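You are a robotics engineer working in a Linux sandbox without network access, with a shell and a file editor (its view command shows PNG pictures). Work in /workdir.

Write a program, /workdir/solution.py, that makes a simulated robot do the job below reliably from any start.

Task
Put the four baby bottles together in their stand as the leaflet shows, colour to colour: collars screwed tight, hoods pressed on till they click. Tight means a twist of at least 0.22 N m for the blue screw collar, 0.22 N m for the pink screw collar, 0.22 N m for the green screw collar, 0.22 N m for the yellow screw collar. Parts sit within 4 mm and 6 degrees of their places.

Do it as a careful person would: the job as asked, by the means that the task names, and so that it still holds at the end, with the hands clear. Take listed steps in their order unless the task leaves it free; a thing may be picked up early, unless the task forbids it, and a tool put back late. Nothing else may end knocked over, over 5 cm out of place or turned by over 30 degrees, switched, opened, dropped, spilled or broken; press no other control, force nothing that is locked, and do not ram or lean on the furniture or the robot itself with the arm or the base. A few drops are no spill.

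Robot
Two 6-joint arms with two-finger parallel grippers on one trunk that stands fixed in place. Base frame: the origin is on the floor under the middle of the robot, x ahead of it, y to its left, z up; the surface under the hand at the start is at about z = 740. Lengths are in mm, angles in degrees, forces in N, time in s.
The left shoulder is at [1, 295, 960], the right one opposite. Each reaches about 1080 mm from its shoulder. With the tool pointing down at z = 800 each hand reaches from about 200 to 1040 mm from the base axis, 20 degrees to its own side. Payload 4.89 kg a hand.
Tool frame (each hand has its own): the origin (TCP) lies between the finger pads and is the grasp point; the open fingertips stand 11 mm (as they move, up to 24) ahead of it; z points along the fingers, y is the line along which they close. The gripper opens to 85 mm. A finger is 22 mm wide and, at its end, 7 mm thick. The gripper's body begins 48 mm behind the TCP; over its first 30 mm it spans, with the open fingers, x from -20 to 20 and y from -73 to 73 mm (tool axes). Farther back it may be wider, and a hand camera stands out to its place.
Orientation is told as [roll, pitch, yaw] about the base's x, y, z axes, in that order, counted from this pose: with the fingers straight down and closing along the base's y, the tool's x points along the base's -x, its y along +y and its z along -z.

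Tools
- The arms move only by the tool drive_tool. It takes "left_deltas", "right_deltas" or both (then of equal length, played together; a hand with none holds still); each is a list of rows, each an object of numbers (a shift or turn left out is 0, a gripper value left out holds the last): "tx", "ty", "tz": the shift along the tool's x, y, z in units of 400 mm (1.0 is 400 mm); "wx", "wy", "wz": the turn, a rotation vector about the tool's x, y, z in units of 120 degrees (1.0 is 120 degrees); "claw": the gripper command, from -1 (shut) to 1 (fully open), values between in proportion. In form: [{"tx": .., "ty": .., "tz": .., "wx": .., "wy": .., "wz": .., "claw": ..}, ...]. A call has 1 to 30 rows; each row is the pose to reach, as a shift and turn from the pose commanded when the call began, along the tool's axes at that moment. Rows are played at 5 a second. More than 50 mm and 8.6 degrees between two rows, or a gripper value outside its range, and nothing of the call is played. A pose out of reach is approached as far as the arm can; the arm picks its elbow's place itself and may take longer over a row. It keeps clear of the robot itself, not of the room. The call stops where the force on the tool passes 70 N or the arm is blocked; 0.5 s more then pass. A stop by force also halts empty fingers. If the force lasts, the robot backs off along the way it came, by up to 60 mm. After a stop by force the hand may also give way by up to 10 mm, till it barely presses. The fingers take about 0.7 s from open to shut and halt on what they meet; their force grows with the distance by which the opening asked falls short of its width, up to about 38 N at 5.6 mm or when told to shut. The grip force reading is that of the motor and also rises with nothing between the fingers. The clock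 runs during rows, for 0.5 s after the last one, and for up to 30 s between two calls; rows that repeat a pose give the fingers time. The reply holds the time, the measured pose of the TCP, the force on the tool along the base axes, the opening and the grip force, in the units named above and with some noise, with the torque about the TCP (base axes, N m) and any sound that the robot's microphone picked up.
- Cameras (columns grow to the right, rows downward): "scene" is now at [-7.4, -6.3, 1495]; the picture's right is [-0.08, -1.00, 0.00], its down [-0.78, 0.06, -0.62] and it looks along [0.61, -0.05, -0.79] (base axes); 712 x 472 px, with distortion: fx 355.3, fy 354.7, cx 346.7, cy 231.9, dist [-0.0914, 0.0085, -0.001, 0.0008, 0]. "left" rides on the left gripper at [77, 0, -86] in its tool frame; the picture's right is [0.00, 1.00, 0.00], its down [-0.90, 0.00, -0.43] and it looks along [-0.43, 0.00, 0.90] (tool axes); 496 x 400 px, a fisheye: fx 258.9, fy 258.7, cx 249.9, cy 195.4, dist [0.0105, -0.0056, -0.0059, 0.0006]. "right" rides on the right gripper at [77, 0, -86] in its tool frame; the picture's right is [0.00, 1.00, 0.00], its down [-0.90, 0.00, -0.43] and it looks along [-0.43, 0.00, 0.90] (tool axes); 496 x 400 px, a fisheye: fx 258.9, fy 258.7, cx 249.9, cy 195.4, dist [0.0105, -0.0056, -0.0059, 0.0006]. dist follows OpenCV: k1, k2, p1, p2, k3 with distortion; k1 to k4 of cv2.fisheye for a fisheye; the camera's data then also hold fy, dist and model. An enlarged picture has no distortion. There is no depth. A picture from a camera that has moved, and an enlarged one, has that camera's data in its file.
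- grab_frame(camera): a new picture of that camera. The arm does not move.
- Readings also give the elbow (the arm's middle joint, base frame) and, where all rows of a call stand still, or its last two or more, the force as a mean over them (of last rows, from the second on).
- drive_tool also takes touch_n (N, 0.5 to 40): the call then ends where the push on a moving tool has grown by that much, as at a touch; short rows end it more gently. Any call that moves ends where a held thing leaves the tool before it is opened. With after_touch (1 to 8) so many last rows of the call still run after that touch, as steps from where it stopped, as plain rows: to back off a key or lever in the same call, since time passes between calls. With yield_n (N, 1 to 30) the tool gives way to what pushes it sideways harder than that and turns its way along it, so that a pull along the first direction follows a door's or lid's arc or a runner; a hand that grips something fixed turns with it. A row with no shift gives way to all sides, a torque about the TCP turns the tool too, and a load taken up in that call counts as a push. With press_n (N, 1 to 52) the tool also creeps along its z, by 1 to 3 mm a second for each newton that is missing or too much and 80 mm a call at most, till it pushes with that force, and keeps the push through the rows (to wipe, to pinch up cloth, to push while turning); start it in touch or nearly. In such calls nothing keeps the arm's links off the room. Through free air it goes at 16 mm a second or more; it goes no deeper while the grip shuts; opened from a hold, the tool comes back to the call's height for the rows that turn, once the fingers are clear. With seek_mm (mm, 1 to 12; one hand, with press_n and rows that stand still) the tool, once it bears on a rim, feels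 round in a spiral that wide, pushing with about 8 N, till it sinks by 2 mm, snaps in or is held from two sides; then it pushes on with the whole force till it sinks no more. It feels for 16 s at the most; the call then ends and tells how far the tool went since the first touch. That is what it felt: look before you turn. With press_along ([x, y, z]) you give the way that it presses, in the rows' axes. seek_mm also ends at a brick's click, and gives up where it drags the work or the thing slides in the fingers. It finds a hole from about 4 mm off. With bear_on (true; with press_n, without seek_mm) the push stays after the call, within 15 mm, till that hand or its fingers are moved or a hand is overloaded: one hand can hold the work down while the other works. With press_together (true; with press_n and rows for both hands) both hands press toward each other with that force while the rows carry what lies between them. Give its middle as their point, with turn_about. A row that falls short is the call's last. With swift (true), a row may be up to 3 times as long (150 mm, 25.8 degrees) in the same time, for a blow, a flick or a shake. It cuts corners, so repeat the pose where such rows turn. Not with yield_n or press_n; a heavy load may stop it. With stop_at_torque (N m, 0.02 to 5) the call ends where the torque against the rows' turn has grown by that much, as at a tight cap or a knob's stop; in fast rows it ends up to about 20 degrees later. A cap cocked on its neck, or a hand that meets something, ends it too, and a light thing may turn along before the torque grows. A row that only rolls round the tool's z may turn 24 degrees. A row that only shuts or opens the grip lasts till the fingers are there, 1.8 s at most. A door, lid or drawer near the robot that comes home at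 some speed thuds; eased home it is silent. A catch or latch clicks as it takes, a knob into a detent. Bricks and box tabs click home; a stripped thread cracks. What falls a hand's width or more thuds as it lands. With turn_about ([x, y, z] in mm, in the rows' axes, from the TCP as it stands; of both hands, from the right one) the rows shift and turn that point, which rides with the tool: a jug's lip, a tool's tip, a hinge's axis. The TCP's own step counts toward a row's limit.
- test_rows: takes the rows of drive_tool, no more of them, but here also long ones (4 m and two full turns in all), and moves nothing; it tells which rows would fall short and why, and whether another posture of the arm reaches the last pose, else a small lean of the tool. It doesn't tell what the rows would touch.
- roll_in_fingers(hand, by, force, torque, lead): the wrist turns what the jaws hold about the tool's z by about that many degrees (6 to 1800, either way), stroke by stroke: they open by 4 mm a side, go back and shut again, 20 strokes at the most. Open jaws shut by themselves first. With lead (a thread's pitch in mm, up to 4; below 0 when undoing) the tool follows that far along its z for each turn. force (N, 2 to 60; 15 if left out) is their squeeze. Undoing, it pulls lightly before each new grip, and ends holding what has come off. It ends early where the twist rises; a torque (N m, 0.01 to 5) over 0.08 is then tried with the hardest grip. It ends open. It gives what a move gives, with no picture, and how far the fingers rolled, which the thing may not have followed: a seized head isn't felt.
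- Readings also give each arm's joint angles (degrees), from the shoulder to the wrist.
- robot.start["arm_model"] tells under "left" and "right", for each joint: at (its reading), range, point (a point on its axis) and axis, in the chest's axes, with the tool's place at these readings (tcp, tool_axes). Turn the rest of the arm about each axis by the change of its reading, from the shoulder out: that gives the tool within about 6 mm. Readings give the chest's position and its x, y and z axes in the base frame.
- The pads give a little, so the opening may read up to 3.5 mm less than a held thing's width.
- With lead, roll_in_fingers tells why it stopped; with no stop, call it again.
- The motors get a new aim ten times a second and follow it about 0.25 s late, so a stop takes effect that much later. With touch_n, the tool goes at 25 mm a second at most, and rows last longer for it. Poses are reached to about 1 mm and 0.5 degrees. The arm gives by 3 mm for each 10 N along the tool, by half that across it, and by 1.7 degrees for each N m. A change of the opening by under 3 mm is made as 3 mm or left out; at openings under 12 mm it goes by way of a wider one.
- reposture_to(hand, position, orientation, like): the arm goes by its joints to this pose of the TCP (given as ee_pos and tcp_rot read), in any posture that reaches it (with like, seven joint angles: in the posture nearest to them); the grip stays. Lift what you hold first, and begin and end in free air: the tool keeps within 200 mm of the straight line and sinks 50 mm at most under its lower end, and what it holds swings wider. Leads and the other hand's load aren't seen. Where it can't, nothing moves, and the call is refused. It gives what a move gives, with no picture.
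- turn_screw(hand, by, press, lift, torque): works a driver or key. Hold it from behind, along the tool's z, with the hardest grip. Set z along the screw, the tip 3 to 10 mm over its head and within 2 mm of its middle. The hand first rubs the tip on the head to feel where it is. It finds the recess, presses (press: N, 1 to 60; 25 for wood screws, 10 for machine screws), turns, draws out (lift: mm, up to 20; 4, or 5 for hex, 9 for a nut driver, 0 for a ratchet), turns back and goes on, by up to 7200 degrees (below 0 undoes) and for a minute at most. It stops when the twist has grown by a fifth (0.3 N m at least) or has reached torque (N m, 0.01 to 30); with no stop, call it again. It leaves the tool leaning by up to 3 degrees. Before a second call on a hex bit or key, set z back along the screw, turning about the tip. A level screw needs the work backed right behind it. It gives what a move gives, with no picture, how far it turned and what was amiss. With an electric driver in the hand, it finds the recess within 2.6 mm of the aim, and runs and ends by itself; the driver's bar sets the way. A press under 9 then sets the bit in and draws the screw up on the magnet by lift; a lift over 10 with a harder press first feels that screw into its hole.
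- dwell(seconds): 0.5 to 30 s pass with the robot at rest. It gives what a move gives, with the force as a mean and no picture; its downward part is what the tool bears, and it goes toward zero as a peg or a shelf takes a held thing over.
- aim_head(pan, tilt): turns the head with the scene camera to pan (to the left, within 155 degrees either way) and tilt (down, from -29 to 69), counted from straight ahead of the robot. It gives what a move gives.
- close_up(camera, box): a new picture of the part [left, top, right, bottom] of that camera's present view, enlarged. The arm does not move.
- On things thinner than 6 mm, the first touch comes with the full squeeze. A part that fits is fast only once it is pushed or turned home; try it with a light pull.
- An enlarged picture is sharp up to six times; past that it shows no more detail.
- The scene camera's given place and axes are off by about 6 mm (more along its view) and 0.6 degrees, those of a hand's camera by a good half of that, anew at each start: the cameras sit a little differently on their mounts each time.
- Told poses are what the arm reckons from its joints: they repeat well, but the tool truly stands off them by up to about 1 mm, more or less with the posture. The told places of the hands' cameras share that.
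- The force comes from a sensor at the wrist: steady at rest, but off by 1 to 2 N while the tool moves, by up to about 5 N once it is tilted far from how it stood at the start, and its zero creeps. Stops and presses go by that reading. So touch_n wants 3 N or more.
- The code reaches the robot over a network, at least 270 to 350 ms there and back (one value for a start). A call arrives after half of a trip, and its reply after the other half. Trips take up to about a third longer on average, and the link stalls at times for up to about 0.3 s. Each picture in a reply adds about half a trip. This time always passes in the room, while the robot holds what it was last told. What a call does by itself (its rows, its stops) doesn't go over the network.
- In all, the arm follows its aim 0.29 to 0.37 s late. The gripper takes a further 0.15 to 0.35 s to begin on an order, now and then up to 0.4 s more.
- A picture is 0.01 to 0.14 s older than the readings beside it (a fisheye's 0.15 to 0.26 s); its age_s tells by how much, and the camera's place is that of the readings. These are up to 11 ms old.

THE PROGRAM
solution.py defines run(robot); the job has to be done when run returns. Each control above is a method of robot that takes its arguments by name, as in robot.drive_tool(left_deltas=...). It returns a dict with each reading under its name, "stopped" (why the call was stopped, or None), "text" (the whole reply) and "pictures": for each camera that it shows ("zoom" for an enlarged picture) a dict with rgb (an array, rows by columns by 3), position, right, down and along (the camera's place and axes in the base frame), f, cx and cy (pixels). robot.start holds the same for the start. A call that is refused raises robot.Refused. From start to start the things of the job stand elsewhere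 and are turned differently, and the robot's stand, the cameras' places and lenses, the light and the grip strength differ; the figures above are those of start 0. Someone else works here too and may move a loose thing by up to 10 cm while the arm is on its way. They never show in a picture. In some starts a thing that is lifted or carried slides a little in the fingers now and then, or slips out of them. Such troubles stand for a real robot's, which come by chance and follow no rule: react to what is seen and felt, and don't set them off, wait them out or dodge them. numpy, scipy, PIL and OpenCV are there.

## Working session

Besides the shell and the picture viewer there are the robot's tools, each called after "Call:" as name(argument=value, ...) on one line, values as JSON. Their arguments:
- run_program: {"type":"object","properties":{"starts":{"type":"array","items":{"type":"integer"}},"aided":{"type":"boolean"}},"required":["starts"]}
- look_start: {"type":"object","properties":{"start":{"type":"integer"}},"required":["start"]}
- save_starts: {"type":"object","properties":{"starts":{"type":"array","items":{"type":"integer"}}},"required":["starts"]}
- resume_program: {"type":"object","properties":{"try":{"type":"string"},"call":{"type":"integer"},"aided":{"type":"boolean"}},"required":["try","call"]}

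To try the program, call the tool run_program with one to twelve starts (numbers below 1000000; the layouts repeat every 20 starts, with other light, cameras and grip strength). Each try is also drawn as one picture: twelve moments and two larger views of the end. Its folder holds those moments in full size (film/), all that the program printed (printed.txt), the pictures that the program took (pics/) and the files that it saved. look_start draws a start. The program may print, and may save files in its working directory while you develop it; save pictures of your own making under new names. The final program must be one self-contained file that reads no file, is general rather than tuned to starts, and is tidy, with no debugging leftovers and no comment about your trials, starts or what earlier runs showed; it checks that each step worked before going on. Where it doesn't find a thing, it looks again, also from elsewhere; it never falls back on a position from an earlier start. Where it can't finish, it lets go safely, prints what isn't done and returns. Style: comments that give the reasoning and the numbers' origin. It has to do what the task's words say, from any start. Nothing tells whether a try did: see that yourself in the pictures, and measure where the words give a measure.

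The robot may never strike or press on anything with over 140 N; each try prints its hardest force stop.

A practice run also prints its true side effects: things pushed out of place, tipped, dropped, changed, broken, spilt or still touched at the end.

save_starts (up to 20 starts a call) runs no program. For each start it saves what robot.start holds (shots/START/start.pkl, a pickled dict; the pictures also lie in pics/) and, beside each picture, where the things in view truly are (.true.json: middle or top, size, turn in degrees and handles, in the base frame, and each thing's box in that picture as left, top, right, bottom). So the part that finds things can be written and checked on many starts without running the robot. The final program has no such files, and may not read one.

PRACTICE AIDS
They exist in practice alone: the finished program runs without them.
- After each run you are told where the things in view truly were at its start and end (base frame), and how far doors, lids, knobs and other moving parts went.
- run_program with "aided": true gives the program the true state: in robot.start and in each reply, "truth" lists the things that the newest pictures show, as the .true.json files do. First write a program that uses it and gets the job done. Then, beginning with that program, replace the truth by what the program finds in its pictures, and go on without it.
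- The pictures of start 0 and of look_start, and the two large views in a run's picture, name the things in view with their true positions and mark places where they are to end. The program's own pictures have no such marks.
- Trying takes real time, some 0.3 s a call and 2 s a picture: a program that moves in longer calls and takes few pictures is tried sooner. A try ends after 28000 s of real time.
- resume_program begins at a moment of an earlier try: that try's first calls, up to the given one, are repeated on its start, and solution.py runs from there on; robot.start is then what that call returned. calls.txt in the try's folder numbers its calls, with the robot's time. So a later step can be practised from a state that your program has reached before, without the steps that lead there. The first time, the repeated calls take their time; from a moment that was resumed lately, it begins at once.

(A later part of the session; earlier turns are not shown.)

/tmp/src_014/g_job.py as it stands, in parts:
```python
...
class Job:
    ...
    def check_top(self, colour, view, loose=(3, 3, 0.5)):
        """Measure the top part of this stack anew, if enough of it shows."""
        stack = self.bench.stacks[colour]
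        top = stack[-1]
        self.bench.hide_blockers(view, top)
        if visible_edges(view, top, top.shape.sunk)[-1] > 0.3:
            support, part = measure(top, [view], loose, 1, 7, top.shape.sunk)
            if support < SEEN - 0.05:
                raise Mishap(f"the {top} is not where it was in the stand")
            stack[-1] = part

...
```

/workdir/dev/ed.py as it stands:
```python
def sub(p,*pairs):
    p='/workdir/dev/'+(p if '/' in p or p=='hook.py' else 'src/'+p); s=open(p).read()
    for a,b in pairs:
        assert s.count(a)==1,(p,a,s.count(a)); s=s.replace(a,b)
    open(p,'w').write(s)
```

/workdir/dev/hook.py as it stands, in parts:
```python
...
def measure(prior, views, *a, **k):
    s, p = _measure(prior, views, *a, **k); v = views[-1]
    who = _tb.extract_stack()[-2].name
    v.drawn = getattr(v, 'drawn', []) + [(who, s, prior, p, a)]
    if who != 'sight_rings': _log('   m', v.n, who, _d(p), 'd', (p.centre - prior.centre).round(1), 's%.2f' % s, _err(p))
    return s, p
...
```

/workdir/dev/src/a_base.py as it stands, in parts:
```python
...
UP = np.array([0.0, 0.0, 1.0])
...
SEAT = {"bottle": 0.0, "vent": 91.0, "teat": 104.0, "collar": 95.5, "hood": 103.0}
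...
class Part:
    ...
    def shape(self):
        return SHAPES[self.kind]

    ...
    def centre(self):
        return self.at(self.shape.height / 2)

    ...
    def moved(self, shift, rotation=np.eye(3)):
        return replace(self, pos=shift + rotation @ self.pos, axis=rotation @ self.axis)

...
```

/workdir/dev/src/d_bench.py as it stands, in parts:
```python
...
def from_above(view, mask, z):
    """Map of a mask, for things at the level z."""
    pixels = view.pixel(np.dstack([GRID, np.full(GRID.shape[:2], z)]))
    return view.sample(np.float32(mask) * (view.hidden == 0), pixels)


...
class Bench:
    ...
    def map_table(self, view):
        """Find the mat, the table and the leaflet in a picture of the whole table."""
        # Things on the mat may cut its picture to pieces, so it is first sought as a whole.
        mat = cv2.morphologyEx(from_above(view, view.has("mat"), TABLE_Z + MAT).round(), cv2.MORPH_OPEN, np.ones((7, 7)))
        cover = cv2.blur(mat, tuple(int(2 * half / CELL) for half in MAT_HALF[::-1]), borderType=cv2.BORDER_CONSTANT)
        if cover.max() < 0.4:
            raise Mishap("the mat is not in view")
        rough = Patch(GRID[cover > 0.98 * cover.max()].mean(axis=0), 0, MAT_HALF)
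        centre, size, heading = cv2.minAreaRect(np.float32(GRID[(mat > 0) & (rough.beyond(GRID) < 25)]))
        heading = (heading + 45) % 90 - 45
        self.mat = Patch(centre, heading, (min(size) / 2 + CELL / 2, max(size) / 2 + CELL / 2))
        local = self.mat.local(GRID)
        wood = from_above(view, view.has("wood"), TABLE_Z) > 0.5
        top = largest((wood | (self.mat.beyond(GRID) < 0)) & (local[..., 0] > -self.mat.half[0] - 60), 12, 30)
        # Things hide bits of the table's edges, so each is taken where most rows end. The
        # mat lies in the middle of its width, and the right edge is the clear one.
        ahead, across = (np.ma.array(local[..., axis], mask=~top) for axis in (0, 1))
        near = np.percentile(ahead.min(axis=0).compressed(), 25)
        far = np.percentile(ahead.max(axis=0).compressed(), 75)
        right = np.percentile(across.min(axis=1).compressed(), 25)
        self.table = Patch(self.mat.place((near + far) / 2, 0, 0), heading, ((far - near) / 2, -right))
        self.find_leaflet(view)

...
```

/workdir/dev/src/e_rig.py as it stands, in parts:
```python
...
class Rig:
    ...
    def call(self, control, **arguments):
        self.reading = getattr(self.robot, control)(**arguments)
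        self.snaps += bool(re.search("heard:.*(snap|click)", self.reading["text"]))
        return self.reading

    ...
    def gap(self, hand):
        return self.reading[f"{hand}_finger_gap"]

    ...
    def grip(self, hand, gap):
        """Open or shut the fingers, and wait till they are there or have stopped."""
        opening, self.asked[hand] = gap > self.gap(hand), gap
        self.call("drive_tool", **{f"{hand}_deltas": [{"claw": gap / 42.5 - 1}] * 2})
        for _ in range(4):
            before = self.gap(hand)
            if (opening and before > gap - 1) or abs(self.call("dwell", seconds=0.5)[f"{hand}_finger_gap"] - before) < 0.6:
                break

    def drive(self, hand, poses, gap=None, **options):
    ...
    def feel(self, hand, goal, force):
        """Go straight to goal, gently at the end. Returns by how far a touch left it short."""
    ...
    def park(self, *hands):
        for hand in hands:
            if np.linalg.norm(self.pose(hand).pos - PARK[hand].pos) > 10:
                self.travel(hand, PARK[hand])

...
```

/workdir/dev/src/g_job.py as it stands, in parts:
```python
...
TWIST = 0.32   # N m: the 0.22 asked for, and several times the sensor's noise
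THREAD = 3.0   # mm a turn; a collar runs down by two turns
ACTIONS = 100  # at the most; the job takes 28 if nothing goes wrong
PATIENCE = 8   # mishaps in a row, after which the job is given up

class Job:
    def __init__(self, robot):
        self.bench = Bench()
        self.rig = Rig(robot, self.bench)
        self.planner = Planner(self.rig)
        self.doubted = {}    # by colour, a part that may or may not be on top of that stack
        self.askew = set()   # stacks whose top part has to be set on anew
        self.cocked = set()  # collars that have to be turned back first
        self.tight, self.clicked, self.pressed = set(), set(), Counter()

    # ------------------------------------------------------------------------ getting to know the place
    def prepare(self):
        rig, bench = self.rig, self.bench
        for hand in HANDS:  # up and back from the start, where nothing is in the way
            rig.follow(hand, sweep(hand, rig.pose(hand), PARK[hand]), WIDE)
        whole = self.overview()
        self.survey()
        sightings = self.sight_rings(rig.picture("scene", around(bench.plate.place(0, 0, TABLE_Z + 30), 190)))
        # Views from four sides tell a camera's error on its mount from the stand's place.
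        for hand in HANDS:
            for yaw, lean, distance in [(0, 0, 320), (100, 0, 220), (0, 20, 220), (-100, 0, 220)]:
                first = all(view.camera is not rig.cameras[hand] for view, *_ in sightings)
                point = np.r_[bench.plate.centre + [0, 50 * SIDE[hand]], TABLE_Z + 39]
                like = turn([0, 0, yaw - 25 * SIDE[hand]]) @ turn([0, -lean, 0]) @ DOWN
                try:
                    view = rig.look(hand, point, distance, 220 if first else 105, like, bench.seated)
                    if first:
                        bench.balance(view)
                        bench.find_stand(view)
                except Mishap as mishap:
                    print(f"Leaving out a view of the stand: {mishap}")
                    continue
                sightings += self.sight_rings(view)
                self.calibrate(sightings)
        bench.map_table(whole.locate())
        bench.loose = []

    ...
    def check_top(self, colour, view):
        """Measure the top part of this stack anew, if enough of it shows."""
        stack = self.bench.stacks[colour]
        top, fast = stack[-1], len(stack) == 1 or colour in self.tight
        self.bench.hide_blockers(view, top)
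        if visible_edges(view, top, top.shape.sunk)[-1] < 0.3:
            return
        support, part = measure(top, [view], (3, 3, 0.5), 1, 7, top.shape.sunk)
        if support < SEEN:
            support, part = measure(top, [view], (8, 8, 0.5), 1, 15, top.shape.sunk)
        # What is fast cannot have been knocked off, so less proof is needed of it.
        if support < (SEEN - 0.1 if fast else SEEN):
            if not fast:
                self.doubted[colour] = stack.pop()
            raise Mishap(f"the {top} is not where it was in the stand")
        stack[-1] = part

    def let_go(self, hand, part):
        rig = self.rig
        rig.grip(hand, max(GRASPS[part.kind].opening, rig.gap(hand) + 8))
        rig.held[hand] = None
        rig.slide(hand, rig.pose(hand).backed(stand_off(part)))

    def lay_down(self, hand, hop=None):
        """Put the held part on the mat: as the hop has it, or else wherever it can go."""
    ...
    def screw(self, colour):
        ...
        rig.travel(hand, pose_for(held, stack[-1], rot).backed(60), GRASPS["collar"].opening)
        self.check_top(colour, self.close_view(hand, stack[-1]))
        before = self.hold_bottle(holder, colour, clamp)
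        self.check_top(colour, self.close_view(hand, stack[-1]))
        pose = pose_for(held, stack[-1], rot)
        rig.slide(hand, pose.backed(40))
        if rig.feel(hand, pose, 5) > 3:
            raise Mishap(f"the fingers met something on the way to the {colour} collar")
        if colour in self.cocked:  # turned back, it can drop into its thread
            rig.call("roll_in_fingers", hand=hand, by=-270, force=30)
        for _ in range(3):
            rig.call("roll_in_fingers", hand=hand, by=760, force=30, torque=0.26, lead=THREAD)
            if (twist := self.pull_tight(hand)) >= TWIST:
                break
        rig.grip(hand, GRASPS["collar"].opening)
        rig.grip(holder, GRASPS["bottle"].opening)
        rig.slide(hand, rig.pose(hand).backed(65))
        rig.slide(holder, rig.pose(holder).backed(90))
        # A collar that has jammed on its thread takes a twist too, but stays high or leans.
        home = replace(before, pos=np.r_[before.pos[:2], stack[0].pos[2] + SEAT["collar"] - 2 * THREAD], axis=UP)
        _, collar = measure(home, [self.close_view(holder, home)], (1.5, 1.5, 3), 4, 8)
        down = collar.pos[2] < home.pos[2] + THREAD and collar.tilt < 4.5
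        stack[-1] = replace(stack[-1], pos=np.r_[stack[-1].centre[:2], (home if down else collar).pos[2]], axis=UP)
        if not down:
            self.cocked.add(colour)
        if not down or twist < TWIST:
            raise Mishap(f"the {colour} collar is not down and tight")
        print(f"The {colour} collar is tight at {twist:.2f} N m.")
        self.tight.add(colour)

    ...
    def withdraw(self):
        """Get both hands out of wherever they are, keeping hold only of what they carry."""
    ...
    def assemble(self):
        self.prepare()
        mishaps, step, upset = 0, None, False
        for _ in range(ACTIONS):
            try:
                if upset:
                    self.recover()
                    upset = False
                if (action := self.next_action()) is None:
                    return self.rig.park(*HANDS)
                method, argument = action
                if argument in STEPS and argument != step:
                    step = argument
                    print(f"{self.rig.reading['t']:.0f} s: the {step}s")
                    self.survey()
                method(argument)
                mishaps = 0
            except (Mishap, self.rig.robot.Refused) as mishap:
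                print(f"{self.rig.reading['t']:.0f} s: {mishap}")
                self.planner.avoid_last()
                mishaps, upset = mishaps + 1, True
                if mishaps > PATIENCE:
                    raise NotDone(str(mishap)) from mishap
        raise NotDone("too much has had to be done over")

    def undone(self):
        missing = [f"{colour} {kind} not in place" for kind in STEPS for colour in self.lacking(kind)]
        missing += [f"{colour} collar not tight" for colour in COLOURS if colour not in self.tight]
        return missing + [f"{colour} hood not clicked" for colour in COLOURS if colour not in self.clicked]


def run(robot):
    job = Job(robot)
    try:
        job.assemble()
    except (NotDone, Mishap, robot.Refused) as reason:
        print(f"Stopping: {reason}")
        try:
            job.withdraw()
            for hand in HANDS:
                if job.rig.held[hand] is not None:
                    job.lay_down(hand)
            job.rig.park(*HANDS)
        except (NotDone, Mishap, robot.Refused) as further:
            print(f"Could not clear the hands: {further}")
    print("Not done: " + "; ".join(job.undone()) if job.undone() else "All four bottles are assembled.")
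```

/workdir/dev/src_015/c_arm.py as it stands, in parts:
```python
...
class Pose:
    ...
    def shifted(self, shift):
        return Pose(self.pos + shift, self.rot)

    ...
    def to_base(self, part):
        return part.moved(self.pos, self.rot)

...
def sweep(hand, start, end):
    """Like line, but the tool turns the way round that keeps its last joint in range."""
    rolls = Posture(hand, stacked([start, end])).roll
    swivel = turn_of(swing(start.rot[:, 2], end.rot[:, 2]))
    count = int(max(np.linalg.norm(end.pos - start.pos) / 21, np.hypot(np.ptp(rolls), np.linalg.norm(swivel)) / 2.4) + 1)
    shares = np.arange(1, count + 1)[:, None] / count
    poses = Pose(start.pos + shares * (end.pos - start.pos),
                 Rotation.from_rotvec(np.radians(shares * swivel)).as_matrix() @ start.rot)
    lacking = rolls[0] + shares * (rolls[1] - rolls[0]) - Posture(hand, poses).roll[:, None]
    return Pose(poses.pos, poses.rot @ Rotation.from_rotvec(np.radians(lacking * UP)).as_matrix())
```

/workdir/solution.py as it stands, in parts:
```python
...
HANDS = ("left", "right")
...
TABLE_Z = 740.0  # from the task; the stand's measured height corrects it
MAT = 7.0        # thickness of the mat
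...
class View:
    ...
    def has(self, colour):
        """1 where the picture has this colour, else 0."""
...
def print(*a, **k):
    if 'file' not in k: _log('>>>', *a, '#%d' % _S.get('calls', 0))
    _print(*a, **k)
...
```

```bash
cd /workdir; export OMP_NUM_THREADS=1; cat > /tmp/e8.py <<'EOF'
exec(open('/workdir/dev/ed.py').read())
sub('g_job.py',
("""        self.doubted = {}    # by colour, a part that may or may not be on top of that stack
        self.askew = set()   # stacks whose top part has to be set on anew
        self.cocked = set()  # collars that have to be turned back first
""","""        self.doubted = {}      # by colour, a part that may or may not be on top of that stack
        self.askew = set()     # stacks whose top part has to be set on anew
        self.threaded = set()  # collars that have been turned; lifted, they would bring the bottle along
        self.cocked = set()    # collars that have to be turned back first
"""),
("""        top, fast = stack[-1], len(stack) == 1 or colour in self.tight
""","""        top = stack[-1]
        fast = top.kind == "ring" or (top.kind == "collar" and colour in self.threaded)
"""),
("""            support, part = measure(top, [view], (8, 8, 0.5), 1, 15, top.shape.sunk)
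""","""            support, part = measure(top, [view], (8, 8, 3 if top.kind == "collar" else 0.5), 1, 15, top.shape.sunk)
"""),
("""        if colour in self.cocked:  # turned back, it can drop into its thread
""","""        self.threaded.add(colour)
        stack[-1] = home = replace(before, pos=np.r_[before.pos[:2], stack[0].pos[2] + SCREWED], axis=UP)
        if colour in self.cocked:  # turned back, it can drop into its thread
"""),
("""        home = replace(before, pos=np.r_[before.pos[:2], stack[0].pos[2] + SEAT["collar"] - 2 * THREAD], axis=UP)
        _, collar""","""        _, collar"""),
("""        stack[-1] = replace(stack[-1], pos=np.r_[stack[-1].centre[:2], (home if down else collar).pos[2]], axis=UP)
        if not down:
""","""        if not down:
            stack[-1] = stack[-1].moved((collar.pos - home.pos) * UP)
"""),
("""THREAD = 3.0   # mm a turn; a collar runs down by two turns
""","""THREAD = 3.0   # mm a turn
SCREWED = SEAT["collar"] - 2 * THREAD  # a collar runs down by two turns
"""))
sub('g_job.py',
("""        stack[-1] = home = replace(before, pos=np.r_[before.pos[:2], stack[0].pos[2] + SCREWED], axis=UP)
""","""        home = replace(before, pos=np.r_[before.pos[:2], stack[0].pos[2] + SCREWED], axis=UP)
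        stack[-1] = replace(home, pos=np.r_[stack[-1].centre[:2], home.pos[2]])
"""))
EOF
python3 /tmp/e8.py; python3 dev/st.py '015_*' '016_*' '019_*' | cut -c1-200; sed -n '/def screw/,/def hold_bottle/p' dev/src/g_job.py
```

```text
check_held bottle      n 86 s 0.14/0.58/0.71 (015_start105:29) tilt 0.00/0.40/90.70 dxy 0.10/0.61/6.49 err 0.10/0.82/7.60 ez -1.70/-0.20/29.70
check_held collar      n 74 s 0.29/0.78/0.84 (019_start133:141) tilt 0.00/0.50/36.80 dxy 0.10/0.58/1.75 err 0.10/0.91/4.60 ez -27.60/0.70/1.40
check_held hood        n 68 s 0.46/0.56/0.77 (015_start105:146) tilt 0.10/1.65/8.60 dxy 0.14/1.02/3.91 err 0.45/1.79/4.03 ez -1.30/0.65/3.10
check_held teat        n 89 s 0.42/0.54/0.68 (015_start103:67) tilt 0.10/1.60/4.50 dxy 0.10/2.16/4.05 err 0.22/2.97/5.02 ez -4.90/-2.60/1.50
check_held vent        n103 s 0.34/0.63/0.73 (016_start118:109) tilt 0.10/0.90/59.30 dxy 0.00/0.73/3.26 err 0.10/1.14/3.91 ez -7.20/0.40/1.70
check_top bottle       n 79 s 0.54/0.63/0.69 (015_start105:46) tilt 0.00/0.40/1.60 dxy 0.00/0.78/3.21 err 0.00/1.03/2.40 ez -1.10/-0.30/0.60
check_top collar       n205 s 0.32/0.67/0.77 (015_start113:153) tilt 0.10/1.00/5.90 dxy 0.00/0.67/3.64 err 0.20/0.99/2.64 ez -1.00/0.70/4.60
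check_top hood         n 64 s 0.55/0.63/0.69 (015_start101:124) tilt 0.00/0.40/1.50 dxy 0.10/0.25/1.50 err 0.41/1.18/1.84 ez -0.50/0.15/0.50
check_top ring         n 78 s 0.68/0.85/0.91 (015_start103:23) tilt 0.10/0.80/1.60 dxy 0.14/0.63/2.14 err - ez -
check_top teat         n 72 s 0.26/0.64/0.69 (019_start133:137) tilt 0.10/0.50/5.30 dxy 0.00/1.01/15.45 err 0.10/1.17/2.78 ez -0.80/0.00/0.80
check_top vent         n 86 s 0.46/0.69/0.74 (016_start118:190) tilt 0.00/0.20/0.50 dxy 0.00/0.36/2.14 err 0.10/0.84/2.24 ez -3.90/0.00/0.60
gauge bottle           n172 s 0.47/0.72/0.80 (015_start103:21) tilt 0.00/0.20/90.00 dxy 0.00/0.10/0.71 err 0.10/0.67/2.00 ez -0.70/-0.20/0.50
gauge collar           n146 s 0.72/0.80/0.86 (016_start117:99) tilt 0.10/0.40/17.20 dxy 0.00/0.10/0.41 err 0.00/0.67/2.18 ez -0.30/0.70/1.40
gauge hood             n136 s 0.46/0.74/0.91 (015_start105:144) tilt 0.00/0.50/91.60 dxy 0.00/0.20/1.00 err 0.40/1.15/2.69 ez -0.30/0.15/0.90
gauge teat             n165 s 0.56/0.69/0.77 (015_start103:75) tilt 0.00/0.30/110.10 dxy 0.00/0.20/0.70 err 0.14/0.92/2.62 ez -0.60/-0.10/0.60
gauge vent             n197 s 0.35/0.73/0.79 (016_start118:87) tilt 0.10/0.20/35.20 dxy 0.00/0.30/2.73 err 0.00/0.86/2.34 ez -0.80/-0.30/1.30
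hold_bottle collar     n 17 s 0.62/0.65/0.69 (019_start132:130) tilt 0.30/0.60/0.70 dxy 0.72/1.32/1.84 err 0.64/1.06/1.57 ez -0.40/0.40/1.00
inspect bottle         n156 s 0.22/0.55/0.79 (019_start134:46) tilt 0.00/0.30/2.70 dxy 0.10/0.51/5.85 err 0.00/0.89/7.53 ez -1.10/-0.30/0.90
inspect collar         n137 s 0.18/0.63/0.80 (016_start119:149) tilt 0.10/1.10/4.60 dxy 0.10/1.03/9.40 err 0.10/0.81/10.21 ez -0.10/0.80/1.80
inspect hood           n 65 s 0.43/0.65/0.73 (015_start113:130) tilt 0.40/1.70/8.90 dxy 0.00/0.50/12.08 err 0.32/1.23/1.92 ez -0.20/0.50/1.40
inspect ring           n 77 s 0.37/0.54/0.60 (015_start109:29) tilt 0.10/0.70/1.60 dxy 0.00/0.40/0.94 err - ez -
inspect teat           n149 s 0.30/0.67/0.76 (019_start134:95) tilt 0.00/0.40/7.20 dxy 0.00/0.61/3.96 err 0.14/1.12/3.31 ez -0.80/0.20/1.20
inspect vent           n156 s 0.13/0.26/0.76 (016_start119:80) tilt 0.00/0.30/34.50 dxy 0.00/1.31/7.84 err 0.22/1.79/8.21 ez -3.90/-0.10/0.50
screw collar           n117 s 0.58/0.64/0.69 (015_start108:118) tilt 0.00/0.50/0.80 dxy 0.14/1.00/2.88 err 0.00/0.92/4.19 ez -0.40/0.50/1.40
spot bottle            n 16 s 0.18/0.27/0.58 (019_start133:36) tilt 3.20/86.95/155.50 dxy 0.14/2.76/9.08 err 0.73/3.91/17.00 ez -2.50/17.80/26.10
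spot teat              n  8 s 0.44/0.56/0.81 (019_start132:82) tilt 17.40/26.10/164.00 dxy 1.97/5.46/12.92 err 0.20/8.77/14.40 ez -31.10/0.70/3.10
tried bottle           n175 s 0.29/0.73/0.81 (016_start116:38) tilt 0.00/0.30/90.20 dxy 0.00/0.51/4.73 err 0.10/0.71/24.75 ez -20.70/-0.50/1.30
tried collar           n153 s 0.15/0.80/0.87 (016_start117:120) tilt 0.20/0.60/114.20 dxy 0.00/0.58/7.78 err 0.00/0.63/2.28 ez 0.00/1.10/1.80
tried hood             n136 s 0.47/0.74/0.91 (015_start105:144) tilt 0.00/0.95/91.60 dxy 0.00/0.71/4.55 err 0.22/1.23/2.90 ez -1.60/0.15/1.50
tried teat             n168 s 0.08/0.70/0.77 (015_start100:79) tilt 0.00/0.40/147.60 dxy 0.10/1.27/10.60 err 0.00/1.06/14.62 ez -24.30/-0.50/1.10
tried vent             n209 s 0.06/0.73/0.80 (015_start109:49) tilt 0.00/0.30/35.40 dxy 0.00/0.61/6.89 err 0.00/1.14/2.75 ez -5.50/-1.20/0.90
short ('check_held', 'bottle') 0.00/0.10/28.30
short ('check_held', 'collar') -0.40/-0.40/-0.40
short ('check_held', 'hood') -0.50/-0.30/-0.10
short ('check_held', 'teat') -0.70/-0.65/-0.60
short ('check_held', 'vent') -0.50/0.70/1.70
short ('check_top', 'bottle') -0.90/0.10/3.40
short ('check_top', 'collar') -0.90/0.10/14.40
short ('check_top', 'hood') 0.90/1.80/2.90
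short ('check_top', 'ring') -0.70/0.10/29.30
short ('check_top', 'teat') -0.20/0.50/5.20
short ('check_top', 'vent') -0.40/1.70/8.90
short ('gauge', 'bottle') -0.80/0.00/0.70
short ('gauge', 'collar') -0.90/0.00/0.90
short ('gauge', 'hood') -0.90/-0.10/0.70
short ('gauge', 'teat') -0.90/0.00/0.70
short ('gauge', 'vent') -0.70/-0.10/0.90
short ('hold_bottle', 'collar') -0.50/0.10/0.50
short ('screw', 'collar') -0.80/-0.10/0.60
short ('tried', 'collar') -0.00/-0.00/-0.00
short ('tried', 'teat') -0.60/-0.20/0.20
short ('tried', 'vent') -0.40/-0.40/-0.40
grip bottle 0.00/47.50/48.10 23.00/32.00/44.00
grip vent 0.00/33.30/33.70 22.00/33.00/45.00
grip teat 22.80/23.60/24.00 4.00/6.00/10.00
grip collar 0.00/47.60/48.10 20.00/32.00/45.00
grip hood 44.30/45.10/46.00 10.00/16.00/21.00
    def screw(self, colour):
        """One hand holds the bottle, which would spin in its ring; the other turns the collar."""
        rig, stack = self.rig, self.bench.stacks[colour]
        upright = max(HANDS, key=lambda hand: -rig.pose(hand).rot[2, 2] - rig.pose(hand).pos[2] / 5000)
        plan = self.planner.clamp(colour, upright)
        if plan is None:
            self.make_room(stack[0].pos - 70 * AHEAD, f"to hold the {colour} bottle")
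            return
        hand, rot, clamp = plan
        holder, held = other_hand(hand), in_hand(stack[-1], 0)
        if hand != upright:
            rig.park(hand, holder)
        self.planner.trying = hand, Pose(stack[-1].centre, rot)
        rig.travel(hand, pose_for(held, stack[-1], rot).backed(60), GRASPS["collar"].opening)
        self.check_top(colour, self.close_view(hand, stack[-1]))
        before = self.hold_bottle(holder, colour, clamp)
        self.check_top(colour, self.close_view(hand, stack[-1]))
        pose = pose_for(held, stack[-1], rot)
        rig.slide(hand, pose.backed(40))
        if rig.feel(hand, pose, 5) > 3:
            raise Mishap(f"the fingers met something on the way to the {colour} collar")
        self.threaded.add(colour)
        home = replace(before, pos=np.r_[before.pos[:2], stack[0].pos[2] + SCREWED], axis=UP)
        stack[-1] = replace(home, pos=np.r_[stack[-1].centre[:2], home.pos[2]])
        if colour in self.cocked:  # turned back, it can drop into its thread
            rig.call("roll_in_fingers", hand=hand, by=-270, force=30)
        for _ in range(3):
            rig.call("roll_in_fingers", hand=hand, by=760, force=30, torque=0.26, lead=THREAD)
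            if (twist := self.pull_tight(hand)) >= TWIST:
                break
        rig.grip(hand, GRASPS["collar"].opening)
        rig.grip(holder, GRASPS["bottle"].opening)
        rig.slide(hand, rig.pose(hand).backed(65))
        rig.slide(holder, rig.pose(holder).backed(90))
        # A collar that has jammed on its thread takes a twist too, but stays high or leans.
        _, collar = measure(home, [self.close_view(holder, home)], (1.5, 1.5, 3), 4, 8)
        down = collar.pos[2] < home.pos[2] + THREAD and collar.tilt < 4.5
        if not down:
            stack[-1] = stack[-1].moved((collar.pos - home.pos) * UP)
            self.cocked.add(colour)
        if not down or twist < TWIST:
            raise Mishap(f"the {colour} collar is not down and tight")
        print(f"The {colour} collar is tight at {twist:.2f} N m.")
        self.tight.add(colour)

    def hold_bottle(self, hand, colour, pose):
```

```bash
cd /workdir; export OMP_NUM_THREADS=1; cat > /tmp/e9.py <<'EOF'
exec(open('/workdir/dev/ed.py').read())
s=open('/workdir/dev/src/g_job.py').read()
i=s.index('def run(robot):')
s=s[:i]+'''def run(robot):
    job = Job(robot)
    try:
        job.assemble()
    except (NotDone, *job.troubles) as reason:
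        print(f"Stopping: {reason}")
        try:
            job.give_up()
        except job.troubles as further:
            print(f"Could not clear the hands: {further}")
    print("Not done: " + "; ".join(job.undone()) if job.undone() else "All four bottles are assembled.")
'''
open('/workdir/dev/src/g_job.py','w').write(s)
sub('g_job.py',
("""        self.doubted = {}      # by colour""","""        # The last two come of a picture in which nothing can be made out.
        self.troubles = Mishap, robot.Refused, ValueError, cv2.error
        self.doubted = {}      # by colour"""),
("""            except (Mishap, self.rig.robot.Refused) as mishap:
                print(f"{self.rig""","""            except self.troubles as mishap:
                print(f"{self.rig"""),
("""                except Mishap as mishap:
                    print(f"Leaving out""","""                except self.troubles as mishap:
                    print(f"Leaving out"""),
("""            except Mishap as mishap:
                print(f"Looking again""","""            except self.troubles as mishap:
                print(f"Looking again"""),
("""    def undone(self):""","""    def give_up(self):
        \"\"\"Leave the hands empty and clear of everything.\"\"\"
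        rig = self.rig
        self.withdraw()
        for hand in filter(rig.held.get, HANDS):
            part = rig.held[hand]
            try:
                self.lay_down(hand)
            except (NotDone, *self.troubles):  # then it is lowered by feel right where it is
                pose = rig.pose(hand)
                rig.feel(hand, pose.shifted((TABLE_Z - pose.to_base(part).lowest) * UP), 5)
                self.let_go(hand, part)
        rig.park(*HANDS)

    def undone(self):"""))
sub('c_arm.py',
("""    count = int(max(np.linalg.norm(end.pos - start.pos) / 21, np.hypot(np.ptp(rolls), np.linalg.norm(swivel)) / 2.4) + 1)
""","""    degrees = np.hypot(np.ptp(rolls), np.linalg.norm(swivel))
    count = int(max(np.linalg.norm(end.pos - start.pos) / 21, degrees / 2.4) + 1)
"""))
sub('d_bench.py',
("""        mat = cv2.morphologyEx(from_above(view, view.has("mat"), TABLE_Z + MAT).round(), cv2.MORPH_OPEN, np.ones((7, 7)))
""","""        mat = from_above(view, view.has("mat"), TABLE_Z + MAT).round()
        mat = cv2.morphologyEx(mat, cv2.MORPH_OPEN, np.ones((7, 7)))
"""))
sub('e_rig.py',
("""            if (opening and before > gap - 1) or abs(self.call("dwell", seconds=0.5)[f"{hand}_finger_gap"] - before) < 0.6:
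                break
""","""            if opening and before > gap - 1:
                break
            self.call("dwell", seconds=0.5)
            if abs(self.gap(hand) - before) < 0.6:
                break
"""))
EOF
python3 /tmp/e9.py; dev/build.sh; python3 dev/lint.py | tail -3; grep -n -i "debug\|trial\|start [0-9]\|runs\b\|truth\|open(" solution.py; python3 - <<'EOF'
import re
s=open('/workdir/solution.py').read()
print([ (s[:m.start()].count('\n'), m.group().count('\n')) for m in re.finditer(r'\n{4,}',s)])
EOF
```

```text
2136 solution.py
unused globals set()
unused methods []
long []
1504:SCREWED = SEAT["collar"] - 2 * THREAD  # a collar runs down by two turns
[]
```

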